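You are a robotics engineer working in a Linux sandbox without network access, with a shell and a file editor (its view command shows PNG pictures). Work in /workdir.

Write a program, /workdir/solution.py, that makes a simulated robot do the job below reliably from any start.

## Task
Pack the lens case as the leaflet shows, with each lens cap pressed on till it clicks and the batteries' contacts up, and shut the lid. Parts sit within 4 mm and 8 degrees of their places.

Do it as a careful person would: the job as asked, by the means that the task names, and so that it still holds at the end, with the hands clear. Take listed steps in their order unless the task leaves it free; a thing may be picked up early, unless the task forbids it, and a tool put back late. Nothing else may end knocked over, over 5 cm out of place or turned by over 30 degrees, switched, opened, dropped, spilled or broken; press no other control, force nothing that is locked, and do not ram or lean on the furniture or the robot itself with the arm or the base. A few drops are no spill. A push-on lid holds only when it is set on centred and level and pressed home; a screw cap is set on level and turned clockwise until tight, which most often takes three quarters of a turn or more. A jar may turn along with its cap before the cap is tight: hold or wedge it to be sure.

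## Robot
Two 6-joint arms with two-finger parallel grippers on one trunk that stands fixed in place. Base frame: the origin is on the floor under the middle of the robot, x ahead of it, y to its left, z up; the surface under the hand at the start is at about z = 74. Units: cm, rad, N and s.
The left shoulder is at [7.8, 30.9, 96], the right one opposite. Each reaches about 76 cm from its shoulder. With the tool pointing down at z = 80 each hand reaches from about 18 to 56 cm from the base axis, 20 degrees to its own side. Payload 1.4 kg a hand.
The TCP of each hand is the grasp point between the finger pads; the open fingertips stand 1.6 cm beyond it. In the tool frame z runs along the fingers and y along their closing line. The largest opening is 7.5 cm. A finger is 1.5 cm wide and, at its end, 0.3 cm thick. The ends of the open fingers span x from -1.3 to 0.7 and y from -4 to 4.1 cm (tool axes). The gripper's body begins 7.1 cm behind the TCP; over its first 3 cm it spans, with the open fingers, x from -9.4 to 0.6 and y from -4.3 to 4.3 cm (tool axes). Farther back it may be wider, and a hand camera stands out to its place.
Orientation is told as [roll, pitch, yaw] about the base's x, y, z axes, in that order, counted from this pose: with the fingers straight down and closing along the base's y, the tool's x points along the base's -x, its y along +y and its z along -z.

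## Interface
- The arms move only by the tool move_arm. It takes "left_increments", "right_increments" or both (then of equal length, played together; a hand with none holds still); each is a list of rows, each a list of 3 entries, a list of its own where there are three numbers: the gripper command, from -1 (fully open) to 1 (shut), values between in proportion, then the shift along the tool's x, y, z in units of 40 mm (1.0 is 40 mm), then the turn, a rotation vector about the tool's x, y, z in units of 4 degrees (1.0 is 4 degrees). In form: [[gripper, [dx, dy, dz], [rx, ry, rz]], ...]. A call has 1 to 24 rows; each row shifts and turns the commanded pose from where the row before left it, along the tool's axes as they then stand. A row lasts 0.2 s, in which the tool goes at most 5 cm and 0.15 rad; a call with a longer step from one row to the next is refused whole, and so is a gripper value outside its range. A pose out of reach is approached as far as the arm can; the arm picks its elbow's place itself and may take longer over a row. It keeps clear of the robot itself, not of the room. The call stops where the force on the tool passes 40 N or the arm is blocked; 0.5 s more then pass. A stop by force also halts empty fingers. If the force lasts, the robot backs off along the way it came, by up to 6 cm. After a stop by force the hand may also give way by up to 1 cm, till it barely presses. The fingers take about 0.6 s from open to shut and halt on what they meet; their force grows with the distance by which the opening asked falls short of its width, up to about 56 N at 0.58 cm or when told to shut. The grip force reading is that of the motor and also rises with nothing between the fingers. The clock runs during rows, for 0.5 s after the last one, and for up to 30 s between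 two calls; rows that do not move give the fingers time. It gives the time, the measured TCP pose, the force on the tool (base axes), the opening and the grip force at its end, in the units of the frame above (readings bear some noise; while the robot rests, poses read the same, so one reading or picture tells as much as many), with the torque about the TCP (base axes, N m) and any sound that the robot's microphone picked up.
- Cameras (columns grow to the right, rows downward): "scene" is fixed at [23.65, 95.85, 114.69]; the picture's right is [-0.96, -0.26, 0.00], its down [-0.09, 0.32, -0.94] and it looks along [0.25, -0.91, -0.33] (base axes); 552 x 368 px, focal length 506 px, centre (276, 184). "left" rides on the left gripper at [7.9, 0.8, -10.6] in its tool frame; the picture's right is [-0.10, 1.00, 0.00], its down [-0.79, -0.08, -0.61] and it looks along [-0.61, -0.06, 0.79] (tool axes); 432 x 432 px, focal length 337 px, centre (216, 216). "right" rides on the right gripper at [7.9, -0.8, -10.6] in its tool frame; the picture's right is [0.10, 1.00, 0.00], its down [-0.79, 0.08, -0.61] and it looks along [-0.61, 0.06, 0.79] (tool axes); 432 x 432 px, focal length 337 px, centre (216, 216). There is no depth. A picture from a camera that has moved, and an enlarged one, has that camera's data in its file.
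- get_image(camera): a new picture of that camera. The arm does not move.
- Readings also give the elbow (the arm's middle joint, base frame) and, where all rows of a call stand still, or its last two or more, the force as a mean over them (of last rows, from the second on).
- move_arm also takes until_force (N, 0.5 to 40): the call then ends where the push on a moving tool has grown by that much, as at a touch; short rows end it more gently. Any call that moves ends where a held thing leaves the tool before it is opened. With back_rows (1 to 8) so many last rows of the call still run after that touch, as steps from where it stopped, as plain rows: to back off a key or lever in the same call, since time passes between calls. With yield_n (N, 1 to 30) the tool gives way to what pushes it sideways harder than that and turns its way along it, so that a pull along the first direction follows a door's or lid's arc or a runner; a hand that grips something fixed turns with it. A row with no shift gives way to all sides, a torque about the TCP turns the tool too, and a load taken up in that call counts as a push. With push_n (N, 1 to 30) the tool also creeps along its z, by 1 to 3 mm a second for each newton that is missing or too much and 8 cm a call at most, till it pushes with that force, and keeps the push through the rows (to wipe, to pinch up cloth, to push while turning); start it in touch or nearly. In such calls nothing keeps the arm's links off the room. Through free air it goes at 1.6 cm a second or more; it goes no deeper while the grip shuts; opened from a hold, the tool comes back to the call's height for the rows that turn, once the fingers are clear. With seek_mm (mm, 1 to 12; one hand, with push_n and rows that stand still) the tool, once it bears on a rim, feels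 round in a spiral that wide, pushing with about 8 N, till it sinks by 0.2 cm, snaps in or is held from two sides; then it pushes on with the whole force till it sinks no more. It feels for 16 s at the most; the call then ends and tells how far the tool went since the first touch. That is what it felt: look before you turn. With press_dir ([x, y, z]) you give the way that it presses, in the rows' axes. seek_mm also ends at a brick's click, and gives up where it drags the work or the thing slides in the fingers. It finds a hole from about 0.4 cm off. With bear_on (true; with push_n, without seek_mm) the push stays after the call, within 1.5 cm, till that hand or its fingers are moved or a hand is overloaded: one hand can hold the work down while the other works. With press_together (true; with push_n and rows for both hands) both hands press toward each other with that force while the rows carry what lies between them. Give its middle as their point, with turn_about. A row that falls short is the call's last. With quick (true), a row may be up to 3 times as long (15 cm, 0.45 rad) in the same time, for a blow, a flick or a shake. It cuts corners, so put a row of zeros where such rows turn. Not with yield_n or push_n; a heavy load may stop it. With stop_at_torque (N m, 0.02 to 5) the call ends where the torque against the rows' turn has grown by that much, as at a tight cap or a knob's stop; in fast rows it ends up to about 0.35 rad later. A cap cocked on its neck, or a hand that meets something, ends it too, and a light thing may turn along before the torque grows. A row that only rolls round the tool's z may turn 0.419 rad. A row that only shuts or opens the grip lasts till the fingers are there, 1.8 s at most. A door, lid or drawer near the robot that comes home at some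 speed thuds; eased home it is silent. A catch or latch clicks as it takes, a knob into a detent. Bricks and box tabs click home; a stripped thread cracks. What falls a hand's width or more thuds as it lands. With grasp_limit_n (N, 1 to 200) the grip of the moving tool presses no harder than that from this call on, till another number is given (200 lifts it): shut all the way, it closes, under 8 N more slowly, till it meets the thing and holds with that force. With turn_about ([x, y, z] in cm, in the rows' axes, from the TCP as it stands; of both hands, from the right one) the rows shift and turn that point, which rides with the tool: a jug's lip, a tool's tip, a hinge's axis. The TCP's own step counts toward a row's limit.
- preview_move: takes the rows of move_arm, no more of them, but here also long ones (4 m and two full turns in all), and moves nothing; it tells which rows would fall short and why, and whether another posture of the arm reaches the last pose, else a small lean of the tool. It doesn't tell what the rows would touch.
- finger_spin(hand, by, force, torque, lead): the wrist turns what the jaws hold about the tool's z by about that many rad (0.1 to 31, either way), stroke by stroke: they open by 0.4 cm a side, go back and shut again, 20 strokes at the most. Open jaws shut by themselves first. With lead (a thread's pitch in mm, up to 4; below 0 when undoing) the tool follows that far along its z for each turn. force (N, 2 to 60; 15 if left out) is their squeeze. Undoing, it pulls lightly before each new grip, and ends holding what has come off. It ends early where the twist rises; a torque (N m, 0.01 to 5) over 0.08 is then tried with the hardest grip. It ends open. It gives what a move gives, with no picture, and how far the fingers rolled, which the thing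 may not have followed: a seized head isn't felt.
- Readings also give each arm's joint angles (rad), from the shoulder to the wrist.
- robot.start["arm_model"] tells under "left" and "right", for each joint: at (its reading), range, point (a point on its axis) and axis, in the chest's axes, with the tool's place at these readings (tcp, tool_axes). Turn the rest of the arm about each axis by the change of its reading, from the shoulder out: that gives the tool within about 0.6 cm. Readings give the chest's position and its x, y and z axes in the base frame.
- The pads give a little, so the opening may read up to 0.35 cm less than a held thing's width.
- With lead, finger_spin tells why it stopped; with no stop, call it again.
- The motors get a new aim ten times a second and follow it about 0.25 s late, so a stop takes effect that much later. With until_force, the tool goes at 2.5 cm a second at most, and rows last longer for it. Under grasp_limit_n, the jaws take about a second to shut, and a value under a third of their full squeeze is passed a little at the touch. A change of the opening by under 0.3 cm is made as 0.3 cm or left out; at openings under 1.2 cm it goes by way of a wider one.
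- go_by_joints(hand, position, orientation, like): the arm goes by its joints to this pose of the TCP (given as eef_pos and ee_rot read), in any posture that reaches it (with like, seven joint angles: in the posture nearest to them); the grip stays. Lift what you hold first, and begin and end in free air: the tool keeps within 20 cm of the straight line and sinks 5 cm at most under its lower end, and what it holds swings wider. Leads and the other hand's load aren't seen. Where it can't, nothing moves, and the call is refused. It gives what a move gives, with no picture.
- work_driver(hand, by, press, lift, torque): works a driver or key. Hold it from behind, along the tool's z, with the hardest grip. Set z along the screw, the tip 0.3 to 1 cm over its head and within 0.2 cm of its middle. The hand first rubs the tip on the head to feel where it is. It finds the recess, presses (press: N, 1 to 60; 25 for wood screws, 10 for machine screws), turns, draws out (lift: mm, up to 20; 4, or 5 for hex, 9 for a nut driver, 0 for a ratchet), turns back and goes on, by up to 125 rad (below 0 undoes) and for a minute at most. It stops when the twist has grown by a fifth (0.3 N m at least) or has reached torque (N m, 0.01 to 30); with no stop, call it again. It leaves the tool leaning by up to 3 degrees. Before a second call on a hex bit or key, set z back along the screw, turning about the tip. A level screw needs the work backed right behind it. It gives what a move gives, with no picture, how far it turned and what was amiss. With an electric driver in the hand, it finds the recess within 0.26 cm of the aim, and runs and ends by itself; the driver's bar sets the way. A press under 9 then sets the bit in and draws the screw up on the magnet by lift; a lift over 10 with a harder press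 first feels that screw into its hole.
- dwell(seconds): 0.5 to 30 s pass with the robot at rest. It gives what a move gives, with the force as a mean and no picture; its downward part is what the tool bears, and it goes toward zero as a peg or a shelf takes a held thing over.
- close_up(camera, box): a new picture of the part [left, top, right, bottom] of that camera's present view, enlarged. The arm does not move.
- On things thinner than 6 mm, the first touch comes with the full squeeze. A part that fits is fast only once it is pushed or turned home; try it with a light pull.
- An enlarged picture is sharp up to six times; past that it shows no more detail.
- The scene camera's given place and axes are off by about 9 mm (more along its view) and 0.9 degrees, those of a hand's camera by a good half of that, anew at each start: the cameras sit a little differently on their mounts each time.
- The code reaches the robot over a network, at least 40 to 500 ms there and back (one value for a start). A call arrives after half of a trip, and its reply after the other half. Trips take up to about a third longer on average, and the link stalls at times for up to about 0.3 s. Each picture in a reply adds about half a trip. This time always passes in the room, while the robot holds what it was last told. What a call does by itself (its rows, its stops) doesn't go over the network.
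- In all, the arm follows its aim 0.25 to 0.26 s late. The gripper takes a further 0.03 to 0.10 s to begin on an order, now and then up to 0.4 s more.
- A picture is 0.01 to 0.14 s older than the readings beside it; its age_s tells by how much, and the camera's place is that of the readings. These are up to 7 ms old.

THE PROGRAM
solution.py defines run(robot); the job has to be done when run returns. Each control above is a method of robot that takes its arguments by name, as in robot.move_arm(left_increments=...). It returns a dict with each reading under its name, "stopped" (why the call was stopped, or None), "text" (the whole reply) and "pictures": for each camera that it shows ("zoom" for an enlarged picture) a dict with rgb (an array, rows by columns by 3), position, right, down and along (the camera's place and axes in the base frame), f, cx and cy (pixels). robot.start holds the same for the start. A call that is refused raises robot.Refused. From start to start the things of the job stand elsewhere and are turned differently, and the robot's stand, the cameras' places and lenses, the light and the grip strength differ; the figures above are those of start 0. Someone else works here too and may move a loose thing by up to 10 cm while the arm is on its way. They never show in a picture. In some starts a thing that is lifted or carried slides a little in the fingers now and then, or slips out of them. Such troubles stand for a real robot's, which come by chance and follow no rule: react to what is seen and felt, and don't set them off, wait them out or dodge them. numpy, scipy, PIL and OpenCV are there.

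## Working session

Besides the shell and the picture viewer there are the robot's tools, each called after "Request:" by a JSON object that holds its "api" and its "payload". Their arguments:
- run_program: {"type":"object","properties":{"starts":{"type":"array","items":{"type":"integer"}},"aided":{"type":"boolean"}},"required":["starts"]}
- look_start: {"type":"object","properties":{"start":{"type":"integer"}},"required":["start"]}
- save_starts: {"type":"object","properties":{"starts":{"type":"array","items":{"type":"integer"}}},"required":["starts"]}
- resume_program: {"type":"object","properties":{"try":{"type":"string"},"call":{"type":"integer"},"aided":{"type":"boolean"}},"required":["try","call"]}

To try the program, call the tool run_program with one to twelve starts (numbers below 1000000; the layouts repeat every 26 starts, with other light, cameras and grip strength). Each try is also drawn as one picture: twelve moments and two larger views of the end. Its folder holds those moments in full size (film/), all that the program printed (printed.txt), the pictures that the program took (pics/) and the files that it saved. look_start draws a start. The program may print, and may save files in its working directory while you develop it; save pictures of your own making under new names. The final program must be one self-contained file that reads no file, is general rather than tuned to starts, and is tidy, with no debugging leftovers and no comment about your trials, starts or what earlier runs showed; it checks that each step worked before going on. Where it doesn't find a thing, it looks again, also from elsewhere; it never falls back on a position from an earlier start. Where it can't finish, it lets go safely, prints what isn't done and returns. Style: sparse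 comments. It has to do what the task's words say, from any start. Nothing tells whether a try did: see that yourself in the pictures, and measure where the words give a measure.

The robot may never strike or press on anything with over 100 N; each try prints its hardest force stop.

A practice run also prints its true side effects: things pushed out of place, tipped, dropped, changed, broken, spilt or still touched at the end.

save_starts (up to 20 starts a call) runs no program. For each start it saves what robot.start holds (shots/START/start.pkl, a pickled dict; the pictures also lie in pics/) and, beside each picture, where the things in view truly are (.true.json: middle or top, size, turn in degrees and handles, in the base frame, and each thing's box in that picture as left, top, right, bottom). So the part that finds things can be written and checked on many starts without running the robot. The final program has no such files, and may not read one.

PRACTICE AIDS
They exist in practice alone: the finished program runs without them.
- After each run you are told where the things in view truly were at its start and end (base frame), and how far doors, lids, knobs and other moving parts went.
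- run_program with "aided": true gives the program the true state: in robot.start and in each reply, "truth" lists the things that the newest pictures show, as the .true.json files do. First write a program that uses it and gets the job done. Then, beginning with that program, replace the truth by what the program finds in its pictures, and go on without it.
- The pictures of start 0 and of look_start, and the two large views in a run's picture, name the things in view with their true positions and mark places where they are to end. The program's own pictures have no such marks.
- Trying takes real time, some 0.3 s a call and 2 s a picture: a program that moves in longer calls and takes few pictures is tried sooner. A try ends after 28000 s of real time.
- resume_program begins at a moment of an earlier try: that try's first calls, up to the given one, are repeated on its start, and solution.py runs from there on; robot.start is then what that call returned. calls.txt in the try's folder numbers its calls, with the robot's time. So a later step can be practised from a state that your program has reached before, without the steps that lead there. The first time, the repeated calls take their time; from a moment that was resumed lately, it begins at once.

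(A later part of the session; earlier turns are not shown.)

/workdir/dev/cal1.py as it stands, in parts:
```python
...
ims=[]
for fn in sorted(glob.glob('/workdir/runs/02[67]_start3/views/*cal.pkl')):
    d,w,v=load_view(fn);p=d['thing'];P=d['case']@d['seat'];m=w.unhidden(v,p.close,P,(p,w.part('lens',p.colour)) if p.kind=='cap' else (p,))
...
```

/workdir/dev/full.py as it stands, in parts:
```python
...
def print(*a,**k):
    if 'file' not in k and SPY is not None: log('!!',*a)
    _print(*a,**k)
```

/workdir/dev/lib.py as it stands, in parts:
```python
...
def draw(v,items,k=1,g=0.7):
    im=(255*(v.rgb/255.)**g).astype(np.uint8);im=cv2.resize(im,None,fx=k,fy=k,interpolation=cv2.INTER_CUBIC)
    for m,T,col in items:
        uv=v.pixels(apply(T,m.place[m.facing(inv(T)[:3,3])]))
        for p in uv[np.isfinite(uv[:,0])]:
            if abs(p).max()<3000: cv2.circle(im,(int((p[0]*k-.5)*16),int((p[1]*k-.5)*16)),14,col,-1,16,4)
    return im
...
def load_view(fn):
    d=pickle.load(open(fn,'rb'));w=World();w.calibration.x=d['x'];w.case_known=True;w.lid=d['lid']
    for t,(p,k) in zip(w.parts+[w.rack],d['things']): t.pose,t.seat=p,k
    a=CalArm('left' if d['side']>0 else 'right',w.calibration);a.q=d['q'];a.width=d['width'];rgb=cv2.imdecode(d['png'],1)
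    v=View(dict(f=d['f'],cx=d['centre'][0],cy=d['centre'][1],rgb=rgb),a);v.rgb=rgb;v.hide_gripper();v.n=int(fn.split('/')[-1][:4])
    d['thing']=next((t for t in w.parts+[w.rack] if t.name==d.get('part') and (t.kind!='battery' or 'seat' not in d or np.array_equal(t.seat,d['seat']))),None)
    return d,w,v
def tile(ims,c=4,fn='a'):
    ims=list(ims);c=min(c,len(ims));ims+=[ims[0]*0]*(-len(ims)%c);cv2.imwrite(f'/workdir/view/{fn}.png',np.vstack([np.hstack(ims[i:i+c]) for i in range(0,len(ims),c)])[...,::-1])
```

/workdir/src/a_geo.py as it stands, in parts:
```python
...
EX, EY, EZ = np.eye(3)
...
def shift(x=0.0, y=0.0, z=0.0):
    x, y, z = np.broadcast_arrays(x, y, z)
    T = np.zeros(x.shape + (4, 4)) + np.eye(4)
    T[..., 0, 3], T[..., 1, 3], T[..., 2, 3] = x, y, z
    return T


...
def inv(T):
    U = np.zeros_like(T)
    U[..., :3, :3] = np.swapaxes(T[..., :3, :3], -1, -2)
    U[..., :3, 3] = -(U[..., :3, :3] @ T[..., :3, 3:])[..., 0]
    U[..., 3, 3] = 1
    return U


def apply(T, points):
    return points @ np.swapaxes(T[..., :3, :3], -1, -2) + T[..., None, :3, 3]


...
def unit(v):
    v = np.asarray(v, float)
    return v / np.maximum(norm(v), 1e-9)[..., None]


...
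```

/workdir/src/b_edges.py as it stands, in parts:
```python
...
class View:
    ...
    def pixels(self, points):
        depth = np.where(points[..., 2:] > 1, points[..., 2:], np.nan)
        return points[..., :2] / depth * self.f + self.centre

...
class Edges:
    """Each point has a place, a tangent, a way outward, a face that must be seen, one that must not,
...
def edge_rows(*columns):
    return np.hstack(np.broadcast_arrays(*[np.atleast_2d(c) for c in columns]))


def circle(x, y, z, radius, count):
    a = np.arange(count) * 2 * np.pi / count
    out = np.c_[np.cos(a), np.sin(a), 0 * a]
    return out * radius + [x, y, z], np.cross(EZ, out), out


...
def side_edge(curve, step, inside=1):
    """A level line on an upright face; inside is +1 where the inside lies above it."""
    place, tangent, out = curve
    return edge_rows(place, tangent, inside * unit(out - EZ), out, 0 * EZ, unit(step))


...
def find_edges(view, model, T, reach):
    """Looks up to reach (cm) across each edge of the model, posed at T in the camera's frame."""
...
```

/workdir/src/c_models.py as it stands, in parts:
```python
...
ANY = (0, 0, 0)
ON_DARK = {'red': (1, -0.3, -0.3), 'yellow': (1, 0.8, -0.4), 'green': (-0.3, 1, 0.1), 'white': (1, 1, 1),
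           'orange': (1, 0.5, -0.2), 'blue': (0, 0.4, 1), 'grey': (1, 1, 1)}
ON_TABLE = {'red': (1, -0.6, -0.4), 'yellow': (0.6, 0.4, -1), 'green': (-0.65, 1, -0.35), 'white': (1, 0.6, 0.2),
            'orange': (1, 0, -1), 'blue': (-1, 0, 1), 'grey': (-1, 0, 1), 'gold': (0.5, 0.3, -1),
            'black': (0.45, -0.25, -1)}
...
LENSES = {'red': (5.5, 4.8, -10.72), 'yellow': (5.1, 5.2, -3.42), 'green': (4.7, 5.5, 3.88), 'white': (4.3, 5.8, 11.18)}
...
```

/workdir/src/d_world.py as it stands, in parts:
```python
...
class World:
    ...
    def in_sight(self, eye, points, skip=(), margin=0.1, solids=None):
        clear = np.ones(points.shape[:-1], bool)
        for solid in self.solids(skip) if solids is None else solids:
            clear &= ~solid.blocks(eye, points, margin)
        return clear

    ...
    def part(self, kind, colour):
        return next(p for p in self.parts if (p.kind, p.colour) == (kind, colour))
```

View /workdir/view/a.png

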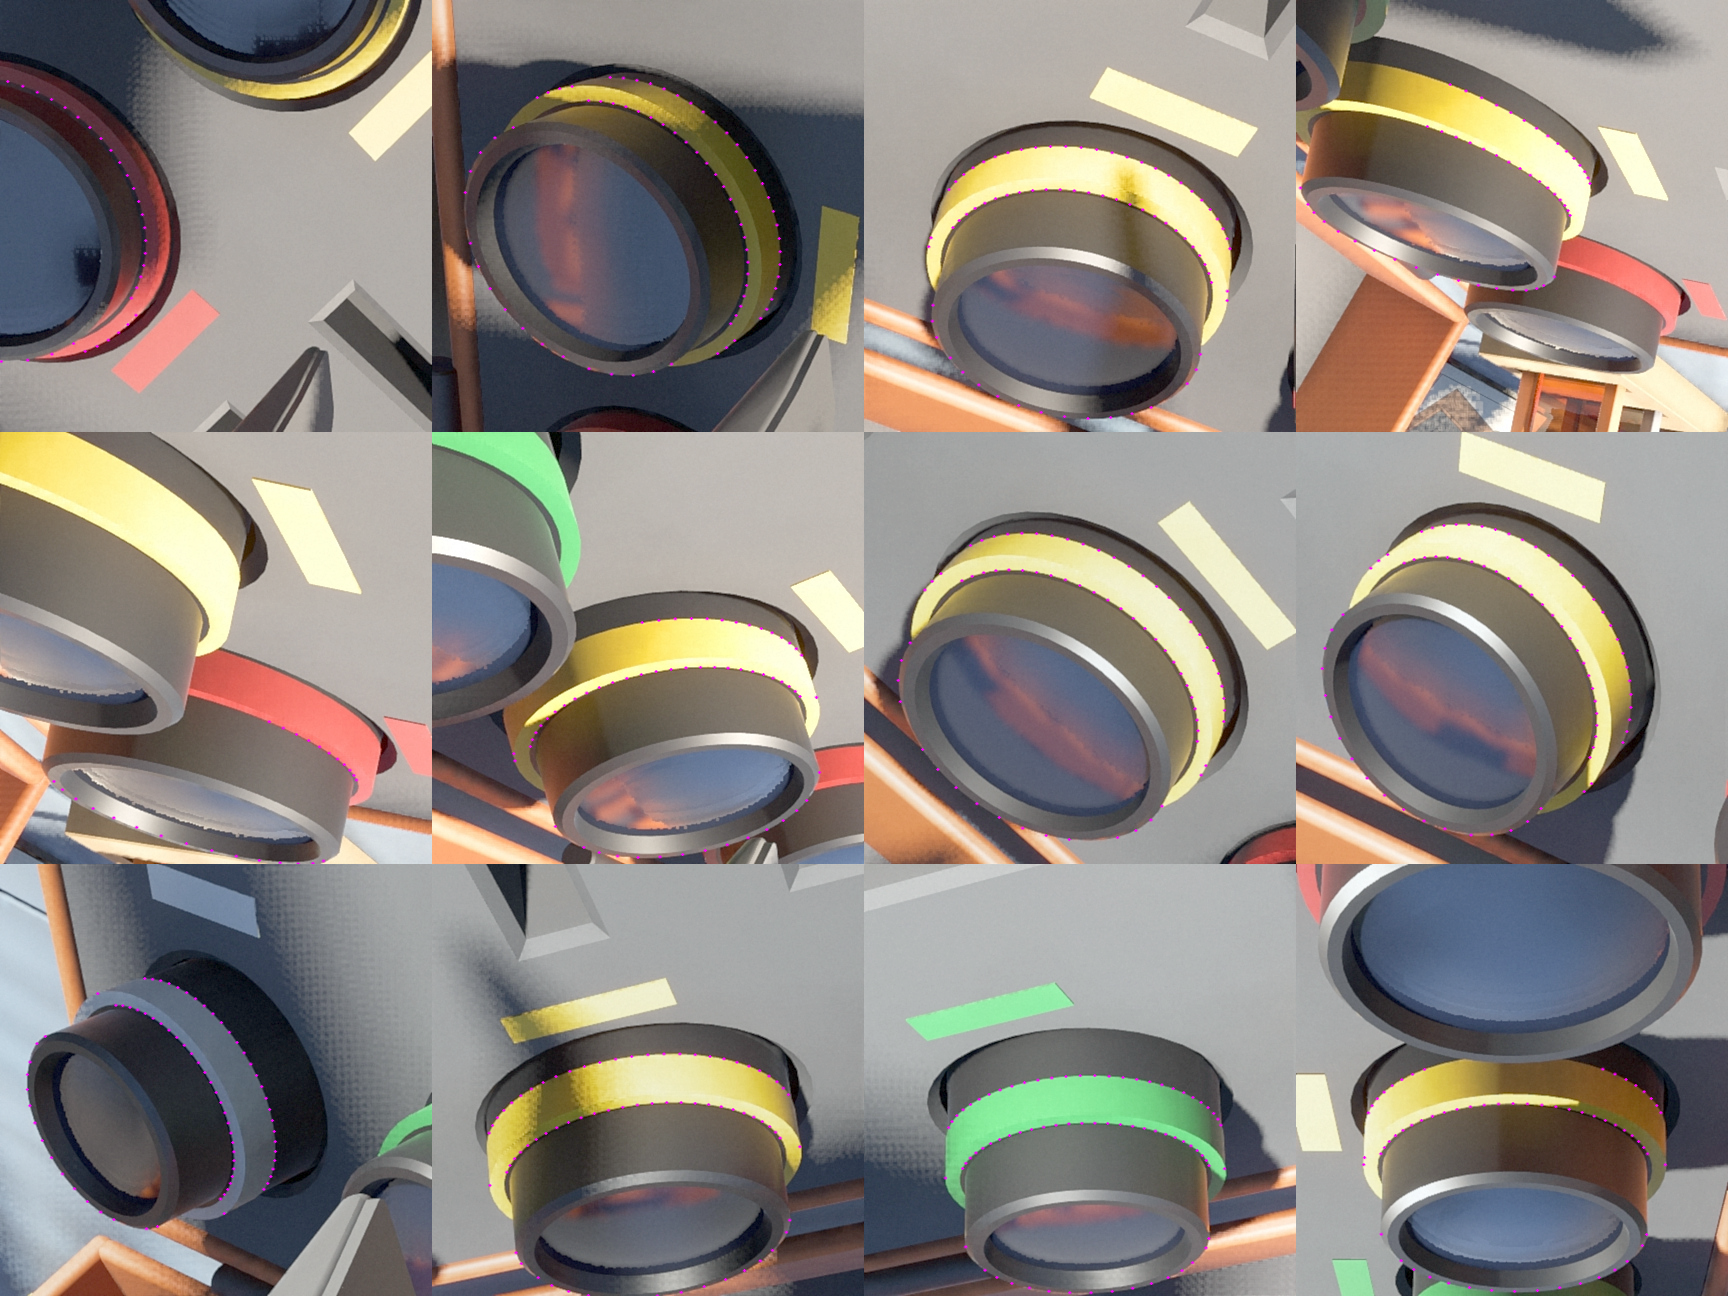

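```bash
cd /workdir/dev; cat > cal2.py <<'E'
from lib import *
from scipy.optimize import least_squares
kind=sys.argv[1]
def families(colour,P,count=96):
    r,h=LENSES[colour][0]/2,LENSES[colour][1]
    if kind=='lens':
        place,tangent,out=circle(0,0,h+P[0,1],r+P[0,0],count);bev=unit(out+EZ);s=unit(ON_TABLE['black'])
        return [edge_rows(place,tangent,bev,unit(out+0.3*EZ),out-0.07*EZ,unit(ON_TABLE[colour])),
          side_edge(circle(0,0,h+P[1,1],r+P[1,0],count),ON_DARK[colour]),side_edge(circle(0,0,h+P[2,1],r+P[2,0],count),ON_DARK[colour],-1),
          edge_rows(circle(0,0,h+P[3,1],r+P[3,0],count)[0],tangent,bev,bev,out,0*s),edge_rows(circle(0,0,h+P[4,1],r+P[4,0],count)[0],tangent,bev,EZ,bev-0.07*EZ,0*s)]
    place,tangent,out=circle(0,0,1.4+P[0,1],r+P[0,0],count);bev=unit(out+EZ);s=unit(ON_TABLE[colour])
    return [edge_rows(place,tangent,bev,bev,out,s),edge_rows(circle(0,0,1.4+P[1,1],r+P[1,0],count)[0],tangent,bev,EZ,bev-0.07*EZ,s),side_edge(circle(0,0,P[2,1],r+P[2,0],count),ANY)]
P=np.array([[0,-1.29],[0,-2],[-.24,-1.27],[-.33,-.12],[-.45,0]]) if kind=='lens' else np.array([[0,-.12],[-.12,0],[0,0.]])
V=[]
for fn in sorted(glob.glob('/workdir/runs/02[67]_start3/views/*cal.pkl')):
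    d,w,v=load_view(fn)
    if d['thing'].kind==kind: V.append((d['thing'],w,v,d['case']@d['seat']@shift(z=0.11)))
cols=sorted({p.colour for p,*_ in V});XY=np.zeros((len(cols),2));CAM=np.zeros((len(V),3));P0=P.copy()
def pose(k,XY,CAM): p,w,v,T=V[k];return shift(*CAM[k])@inv(v.pose)@T@shift(*XY[cols.index(p.colour)])
for reach in (0.35,0.25,0.15,0.1,0.07):
    obs=[]
    for k,(p,w,v,T) in enumerate(V):
        for j,rows in enumerate(families(p.colour,P)):
            m=Edges(rows);ok=w.in_sight(v.pose[:3,3],apply(T,m.place),(p,w.part('lens',p.colour)))
            i,f,n,g=find_edges(v,m,pose(k,XY,CAM),reach);g=g&ok[i];obs.append((k,j,i[g],f[g],n[g]))
    def un(x): return x[:P.size].reshape(-1,2),x[P.size:P.size+XY.size].reshape(-1,2),x[P.size+XY.size:].reshape(-1,3)
    def res(x):
        p_,xy,cam=un(x);F={c:families(c,p_) for c in cols};R=[]
        for k,j,i,f,n in obs:
            X=apply(pose(k,xy,cam),F[V[k][0].colour][j][i,:3]);R.append(((V[k][2].pixels(X)-f)*n).sum(1)*X[:,2]/V[k][2].f/0.02)
        return np.r_[np.concatenate(R),cam.ravel()/np.tile([.015,.015,.03],len(V)),(p_-P0).ravel()/.5]
    s=least_squares(res,np.r_[P.ravel(),XY.ravel(),CAM.ravel()],loss='soft_l1',max_nfev=12);P,XY,CAM=un(s.x)
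    print(reach,P.ravel().round(2),XY.ravel().round(2),np.median(np.abs(s.fun)).round(2),[sum(len(o[2]) for o in obs if o[1]==j) for j in range(len(P))])
print(CAM.round(2).T)
tile([draw(v,[(Edges(*families(p.colour,P,64)),pose(k,XY,CAM),(255,0,255))]) for k,(p,w,v,T) in enumerate(V)][:12],fn=kind)
E
python cal2.py lens & python cal2.py cap > /tmp/cap.txt; wait; cat /tmp/cap.txt
```

```text
0.35 [ 0.04 -1.23  0.03 -1.94 -0.21 -1.2  -0.31 -0.06 -0.41  0.06] [ 0.01  0.11  0.13 -0.02 -0.01 -0.01  0.1  -0.01] 0.39 [70, 379, 557, 202, 477]
0.25 [ 0.04 -1.26  0.03 -1.94 -0.21 -1.21 -0.31 -0.06 -0.41  0.06] [ 0.01  0.12  0.11 -0.01  0.02 -0.01  0.1  -0.01] 0.27 [65, 428, 558, 202, 455]
0.15 [ 0.05 -1.28  0.03 -1.94 -0.22 -1.21 -0.31 -0.05 -0.41  0.06] [ 0.01  0.11  0.09 -0.    0.04 -0.01  0.1  -0.01] 0.22 [65, 426, 557, 204, 470]
0.1 [ 0.05 -1.26  0.03 -1.95 -0.22 -1.21 -0.31 -0.05 -0.41  0.06] [ 0.01  0.11  0.09 -0.    0.04 -0.01  0.09 -0.01] 0.21 [63, 421, 554, 204, 474]
0.07 [ 0.05 -1.26  0.03 -1.95 -0.22 -1.21 -0.31 -0.05 -0.42  0.07] [ 0.01  0.11  0.08  0.    0.05 -0.01  0.09 -0.  ] 0.2 [66, 420, 554, 203, 469]
[[ 0.01  0.   -0.02  0.02 -0.01  0.02 -0.01  0.02  0.02 -0.02 -0.01  0.    0.    0.    0.01]
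 [ 0.    0.04  0.01  0.    0.02  0.02 -0.01  0.   -0.01  0.02 -0.   -0.01 -0.02  0.   -0.02]
 [-0.02  0.01  0.    0.03  0.   -0.04  0.01  0.03  0.13  0.02 -0.02 -0.03 -0.01  0.02 -0.  ]]
0.35 [-0.02 -0.05 -0.21  0.17  0.13  0.19] [-0.04 -0.05  0.08 -0.06  0.03 -0.07] 1.1 [447, 328, 509]
0.25 [-0.02 -0.05 -0.19  0.16  0.12  0.18] [-0.05 -0.05  0.1  -0.07  0.02 -0.09] 0.91 [450, 335, 504]
0.15 [-0.01 -0.06 -0.19  0.15  0.1   0.15] [-0.05 -0.06  0.09 -0.06  0.02 -0.09] 0.79 [450, 322, 507]
0.1 [-0.   -0.07 -0.16  0.12  0.08  0.14] [-0.06 -0.07  0.09 -0.06  0.03 -0.1 ] 0.66 [438, 314, 512]
0.07 [ 0.   -0.07 -0.16  0.12  0.07  0.13] [-0.06 -0.06  0.09 -0.06  0.03 -0.11] 0.57 [424, 304, 509]
[[-0.07 -0.01 -0.06  0.04  0.02 -0.01  0.03 -0.   -0.    0.03  0.12  0.   -0.03  0.03  0.03 -0.    0.    0.05]
 [ 0.11  0.01  0.    0.01  0.01  0.   -0.06  0.02 -0.01  0.04 -0.   -0.01  0.02  0.    0.   -0.02 -0.   -0.04]
 [-0.31 -0.05 -0.04  0.01  0.13  0.04  0.04 -0.04 -0.   -0.07 -0.29  0.13  0.05  0.01 -0.    0.02 -0.03 -0.01]]
```

View /workdir/view/lens.png

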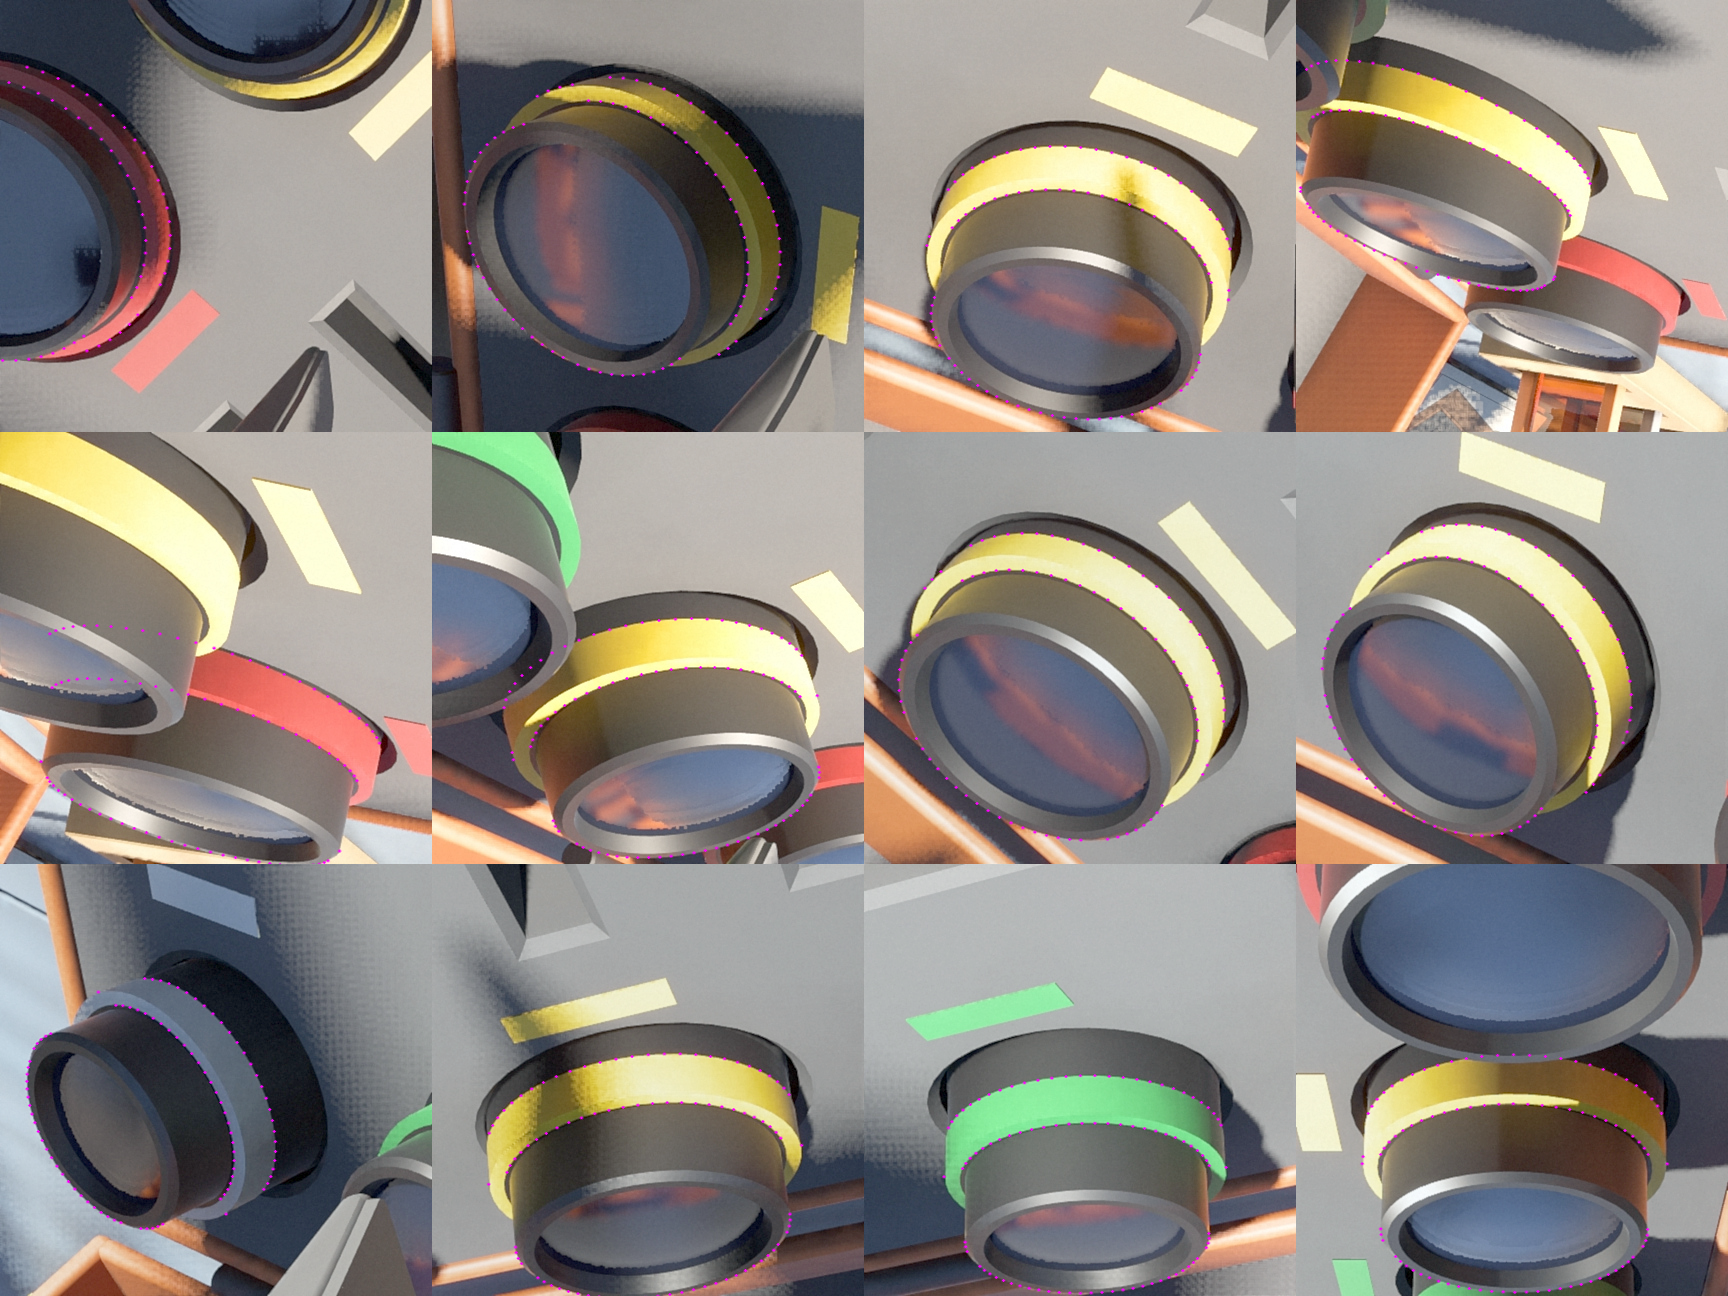

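```bash
cd /workdir; wc -l src/*; cat src/a_geo.py src/b_edges.py
```

```text
  148 src/a_geo.py
  204 src/b_edges.py
  227 src/c_models.py
  295 src/d_world.py
   35 src/e_body.py
  217 src/f_arm.py
  121 src/g_look.py
  187 src/h_plan.py
  261 src/i_hands.py
  276 src/j_job.py
 1971 total
"""Packs the lens case: lenses, caps, filters, batteries, then shuts the lid. Units: cm, rad, N."""
import copy
import heapq
import itertools
from collections import namedtuple

import cv2
import numpy as np
from scipy.spatial.transform import Rotation

cv2.setNumThreads(1)
DEG = np.pi / 180
TABLE = 74.0
EX, EY, EZ = np.eye(3)


# Rigid transforms, as 4 x 4 matrices with any leading axes.

def shift(x=0.0, y=0.0, z=0.0):
    x, y, z = np.broadcast_arrays(x, y, z)
    T = np.zeros(x.shape + (4, 4)) + np.eye(4)
    T[..., 0, 3], T[..., 1, 3], T[..., 2, 3] = x, y, z
    return T


def turn(axis, angle):
    T = np.zeros(np.shape(angle) + (4, 4)) + np.eye(4)
    i, j = (axis + 1) % 3, (axis + 2) % 3
    T[..., i, i] = T[..., j, j] = np.cos(angle)
    T[..., j, i] = np.sin(angle)
    T[..., i, j] = -T[..., j, i]
    return T


def flat(x, y, yaw=0.0, z=TABLE):
    return shift(x, y, z) @ turn(2, yaw)


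def from_twist(v):
    T = shift(*v[:3])
    T[:3, :3] = Rotation.from_rotvec(v[3:]).as_matrix()
    return T


def to_twist(T):
    return np.r_[T[:3, 3], Rotation.from_matrix(T[:3, :3]).as_rotvec()]


def inv(T):
    U = np.zeros_like(T)
    U[..., :3, :3] = np.swapaxes(T[..., :3, :3], -1, -2)
    U[..., :3, 3] = -(U[..., :3, :3] @ T[..., :3, 3:])[..., 0]
    U[..., 3, 3] = 1
    return U


def apply(T, points):
    return points @ np.swapaxes(T[..., :3, :3], -1, -2) + T[..., None, :3, 3]


def yaw_of(T):
    return np.arctan2(T[..., 1, 0], T[..., 0, 0])


def lean_of(T):
    return np.arccos(np.clip(T[..., 2, 2], -1, 1))


def level(T, z):
    return flat(T[..., 0, 3], T[..., 1, 3], yaw_of(T), z)


def wrap(angle, period=2 * np.pi):
    return (angle + period / 2) % period - period / 2


def norm(v):
    return np.sqrt(np.square(v).sum(-1))


def unit(v):
    v = np.asarray(v, float)
    return v / np.maximum(norm(v), 1e-9)[..., None]


def grid(*axes):
    return [a.ravel() for a in np.meshgrid(*axes, indexing='ij')]


def span(half, step):
    n = int(round(half / step))
    return np.arange(-n, n + 1) * step


# Arm kinematics. side is +1 for the left arm and -1 for the right one.
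# Joints: heading, shoulder, elbow, wrist pitch, wrist side, roll.

UPPER, FORE, WRIST, HAND, OFFSET, BEND = 26.4, 25.23, 7.41, 16.64, 4.4, 0.24
Q_LOW = np.array([-1.9, -1.1, BEND + 0.22, -1.5, -1.48, -2.0])
Q_HIGH = np.array([1.9, 1.7, 2.7, 1.5, 1.48, 2.0])
STIFFNESS = np.array([80, 80, 80, 10, 10, 10]) * 100.0
DOWN = np.diag([-1.0, 1.0, -1.0, 1.0])


def links(side, q):
    q = np.moveaxis(np.asarray(q, float), -1, 0)
    upper = shift(6, 30 * side, 96) @ turn(2, q[0]) @ shift(2) @ turn(1, q[1])
    fore = upper @ shift(z=UPPER) @ turn(1, q[2] - BEND)
    wrist = fore @ shift(z=FORE) @ turn(1, q[3] + BEND)
    tool = wrist @ shift(z=WRIST) @ turn(0, q[4]) @ turn(2, q[5]) @ shift(OFFSET, 0, HAND)
    return upper, fore, wrist, tool


def fk(side, q):
    return links(side, q)[3]


def ik(side, T):
    joint = T[..., :3, 3] - T[..., :3, :3] @ [OFFSET, 0, HAND] - [6, 30 * side, 96]
    heading = np.arctan2(joint[..., 1], joint[..., 0])
    M = turn(2, -heading) @ T
    pitch = np.arctan2(M[..., 0, 2], M[..., 2, 2]) % (2 * np.pi)
    r = norm(joint[..., :2]) - 2 - WRIST * np.sin(pitch)
    z = joint[..., 2] - WRIST * np.cos(pitch)
    elbow = np.arccos(np.clip((r * r + z * z - UPPER ** 2 - FORE ** 2) / (2 * UPPER * FORE), -1, 1))
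    shoulder = np.arctan2(r, z) - np.arctan2(FORE * np.sin(elbow), UPPER + FORE * np.cos(elbow))
    return np.stack([heading, shoulder, elbow + BEND, pitch - shoulder - elbow - BEND,
                     -np.arcsin(np.clip(M[..., 1, 2], -1, 1)), np.arctan2(M[..., 1, 0], M[..., 1, 1])], -1)


def slack(q):
    """How far the joints are from their limits; negative where the pose is out of reach."""
    return np.minimum(q - Q_LOW, Q_HIGH - q).min(-1)


def loaded(side, q, force):
    """The joint angles to ask for so that the soft joints, held at q, push with this force."""
    levers = (fk(side, q[..., None, :] + 1e-4 * np.eye(6)) - fk(side, q)[..., None, :, :])[..., :3, 3] / 1e-4
    return q + levers @ force / STIFFNESS


def camera_mount(side):
    along = unit([-0.6097, -0.0593 * side, 0.7904])
    right = unit([-0.0975 * side, 0.9952, 0.0])
    right = unit(right - along * (right @ along))
    T = shift(7.96, 0.765 * side, -10.64)
    T[:3, :3] = np.c_[right, np.cross(along, right), along]
    return T


# Pictures, and models made of edge points that are matched against them.

def lookup(image, u, v):
    u, v = np.atleast_2d(u - 0.5).astype(np.float32), np.atleast_2d(v - 0.5).astype(np.float32)
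    return cv2.remap(image, u, v, cv2.INTER_LINEAR, borderValue=(np.nan,) * 4)


class View:
    """A hand camera's picture as log colour; what the gripper hides is NaN."""

    def __init__(self, picture, arm):
        self.arm, self.q, self.width = arm, arm.q.copy(), arm.width
        self.f, self.centre = picture['f'], np.array([picture['cx'], picture['cy']])
        rgb = np.asarray(picture['rgb'], np.float32)
        self.size = np.array(rgb.shape[1::-1])
        self.log = cv2.GaussianBlur(np.log((rgb + 12) / (330 - rgb)), (0, 0), 0.7)

    @property
    def tool(self):
        return self.arm.tool_at(self.q)

    @property
    def pose(self):
        return self.tool @ self.arm.mount

    def pixels(self, points):
        depth = np.where(points[..., 2:] > 1, points[..., 2:], np.nan)
        return points[..., :2] / depth * self.f + self.centre

    def hide(self, corners, margin):
        """Blanks the outline of a convex body whose corners are given in the camera's frame."""
        points = corners[:, :2] / np.maximum(corners[:, 2:], 0.5) * self.f + self.centre
        hull = cv2.convexHull(np.clip(points, -2e4, 2e4).astype(np.int32))
        mask = np.zeros(self.log.shape[:2], np.uint8)
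        cv2.fillConvexPoly(mask, hull, 1)
        cv2.polylines(mask, [hull], True, 1, max(1, int(2 * margin * self.f)))
        self.log[mask > 0] = np.nan

    def hide_gripper(self, margin=0.012):
        for hull in gripper_hulls(self.width):
            self.hide(apply(inv(self.arm.mount), hull), margin)

    def without(self, solids):
        view = copy.copy(self)
        view.log = self.log.copy()
        for solid in solids:
            view.hide(apply(inv(self.pose), solid.corners()), 0.01)
        return view

    def colours(self, T, points):
        """Log colour at points of a model whose pose in the world is T."""
        uv = np.nan_to_num(self.pixels(apply(inv(self.pose) @ T, points)), nan=-9)
        chunks = [lookup(self.log, *uv[k:k + 30000].T)[0] for k in range(0, len(uv), 30000)]
        return np.vstack(chunks + [np.zeros((0, 3))])


class Edges:
    """Each point has a place, a tangent, a way outward, a face that must be seen, one that must not,
    and the colour step expected from outside to inside (zero where any step will do)."""

    def __init__(self, *pieces):
        self.rows = np.vstack(pieces)
        self.place, self.tangent, self.out, self.front, self.back, self.step = np.split(self.rows, 6, 1)

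    def facing(self, eye):
        ray = unit(eye[..., None, :] - self.place)
        return ((ray * self.front).sum(-1) > 0.12) & ((ray * self.back).sum(-1) <= 0.05)


def edge_rows(*columns):
    return np.hstack(np.broadcast_arrays(*[np.atleast_2d(c) for c in columns]))


def circle(x, y, z, radius, count):
    a = np.arange(count) * 2 * np.pi / count
    out = np.c_[np.cos(a), np.sin(a), 0 * a]
    return out * radius + [x, y, z], np.cross(EZ, out), out


def oblong(x, y, z, length, width, spacing):
    parts = []
    for out, half, across in ((EX, length, width), (EY, width, length)):
        count = max(1, int(round(across / spacing)))
        along = (np.arange(count)[:, None] + 0.5 - count / 2) / count * (across - 0.1)
        for sign in (1, -1):
            tangent = np.cross(EZ, sign * out)
            parts.append(edge_rows([x, y, z] + sign * out * half / 2 + along * tangent, tangent, sign * out))
    return np.split(np.vstack(parts), 3, 1)


def marking(curve, step):
    return edge_rows(*curve, EZ, 0 * EZ, unit(step))


def top_edge(curve, step):
    place, tangent, out = curve
    return edge_rows(place, tangent, unit(out + EZ), EZ, out, unit(step))


def side_edge(curve, step, inside=1):
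    """A level line on an upright face; inside is +1 where the inside lies above it."""
    place, tangent, out = curve
    return edge_rows(place, tangent, inside * unit(out - EZ), out, 0 * EZ, unit(step))


def match(view, model, poses, gap):
    """For each pose in the world, how well the picture shows the model's steps, from -1 to 1."""
    if not len(poses):
        return np.zeros(0)
    channels, which = np.unique(model.step, axis=0, return_inverse=True)
    blur = max(0.3, 0.4 * gap * view.f / np.median(norm(poses[::17, :3, 3] - view.pose[:3, 3])))
    images = [cv2.GaussianBlur(view.log @ c.astype(np.float32) if c.any() else view.log, (0, 0), blur) for c in channels]
    lens = np.array([[view.f, 0, view.centre[0], 0], [0, view.f, view.centre[1], 0], [0, 0, 1, 0]])
    scores = []
    for start in range(0, len(poses), 2000):
        T = inv(view.pose) @ poses[start:start + 2000]
        P, eye = (lens @ T).astype(np.float32), inv(T)[:, :3, 3]
        eye = (eye / norm(eye)[:, None]).astype(np.float32)
        total, count, due = np.zeros((3, len(T)))
        for k, image in enumerate(images):
            pick = which.ravel() == k
            sides = []
            for sign in (-1, 1):
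                X = np.c_[model.place[pick] + sign * gap * model.out[pick], np.ones(pick.sum())].T.astype(np.float32)
                depth = 1 / np.maximum(P[:, 2] @ X, 1e-3)
                sides.append(lookup(image, P[:, 0] @ X * depth, P[:, 1] @ X * depth))
            step = sides[0] - sides[1] if image.ndim == 2 else 0.6 * norm(sides[0] - sides[1]) - 0.05
            facing = (eye @ model.front[pick].T.astype(np.float32) > 0.12) \
                & (eye @ model.back[pick].T.astype(np.float32) <= 0.05)
            seen = facing & (step == step)
            total += np.where(seen, np.clip(step * 3.3, -1, 1), 0).sum(1)
            count += seen.sum(1)
            due += facing.sum(1)
        scores.append(total / (0.65 * count + 0.35 * due + 1e-6))
    return np.concatenate(scores)


def find_edges(view, model, T, reach):
    """Looks up to reach (cm) across each edge of the model, posed at T in the camera's frame."""
    index = np.flatnonzero(model.facing(inv(T)[:3, 3]))
    X = apply(T, model.place[index])
    uv = view.pixels(X)
    along = unit(view.pixels(X + 0.01 * model.tangent[index] @ T[:3, :3].T) - uv)
    normal = np.c_[-along[:, 1], along[:, 0]]
    normal *= np.sign(((view.pixels(X + 0.01 * model.out[index] @ T[:3, :3].T) - uv) * normal).sum(1))[:, None]
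    keep = np.all((uv > 0) & (uv < view.size), 1) & np.isfinite(normal[:, 0])
    index, X, uv, normal = index[keep], X[keep], uv[keep], normal[keep]
    if not len(index):
        return index, uv, normal, np.zeros(0, bool)
    pixels = np.maximum(reach * view.f / X[:, 2], 2.0)
    pitch = np.maximum(pixels / 14, 0.5)
    offsets = np.arange(-17, 18) * pitch[:, None]
    line = lookup(view.log, uv[:, :1] + offsets * normal[:, :1], uv[:, 1:] + offsets * normal[:, 1:])
    step, offsets = line[:, :-4] - line[:, 4:], offsets[:, 3:-3]
    clear = np.isfinite(step[:, 11:20, 0]).all(1)
    step = np.nan_to_num(step)
    size, wanted = norm(step), model.step[index]
    strength = np.where(wanted.any(1)[:, None], (step * wanted[:, None]).sum(2), size)
    before, peak, after = strength[:, :-2], strength[:, 1:-1], strength[:, 2:]
    chroma = np.abs(wanted.sum(1))[:, None] < 0.9
    good = (peak >= before) & (peak > after) & (peak > 0.09) & (np.abs(offsets) <= pixels[:, None]) \
        & (peak > np.where(chroma, 0.15, 0.6) * size[:, 1:-1])
    merit = good * np.sqrt(np.abs(peak)) * np.exp(-0.7 * (offsets / pixels[:, None]) ** 2)
    at = np.arange(len(index)), merit.argmax(1)
    fine = 0.5 * (before[at] - after[at]) / np.minimum(before[at] - 2 * peak[at] + after[at], -1e-6)
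    found = uv + (offsets[at] + np.clip(fine, -1, 1) * pitch)[:, None] * normal
    return index[clear], found[clear], normal[clear], good[at][clear]


class Fit:
    """Moves a model from the pose T (camera frame) onto the picture's edges. The pose is expected at
    prior, with the covariance doubt along and about the model's axes."""

    def __init__(self, view, model, T, reaches, doubt, prior=None):
        prior, firmness = T if prior is None else prior, np.linalg.inv(doubt)
        self.info = np.zeros((6, 6))
        for reach in reaches:
            self.support, self.count, self.seen, self.index = 0.0, 0, 0.0, []
            index, found, normal, good = find_edges(view, model, T, reach)
            if good.sum() < 6:
                break
            place, found, normal = model.place[index[good]], found[good], normal[good]
            for _ in range(3):
                X = apply(T, place)
                scale = view.f / X[:, 2]
                error = np.nan_to_num(((found - view.pixels(X)) * normal).sum(1), nan=99)
                push = np.c_[normal, -(normal * X[:, :2]).sum(1) / X[:, 2]] * scale[:, None] @ T[:3, :3]
                J = np.c_[push, np.cross(place, push)]
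                weight = 0.5 / (np.maximum(reach * scale / 3, 0.6) ** 2 + error ** 2)
                self.info = J.T @ (J * weight[:, None])
                pull = J.T @ (weight * error) - firmness @ to_twist(inv(prior) @ T)
                T = T @ from_twist(np.linalg.solve(self.info + firmness, pull))
            self.index = index[good][np.abs(error) < np.maximum(0.05 * scale, 0.9)]
            self.count = len(self.index)
            self.support = self.count / len(index)
            self.seen = len(index) / max(1, model.facing(inv(T)[:3, 3]).sum())
        self.pose, self.world = T, view.pose @ T
        self.doubt = np.linalg.inv(self.info + firmness)


def doubt(*sigma):
    return np.diag(np.square(sigma))
```

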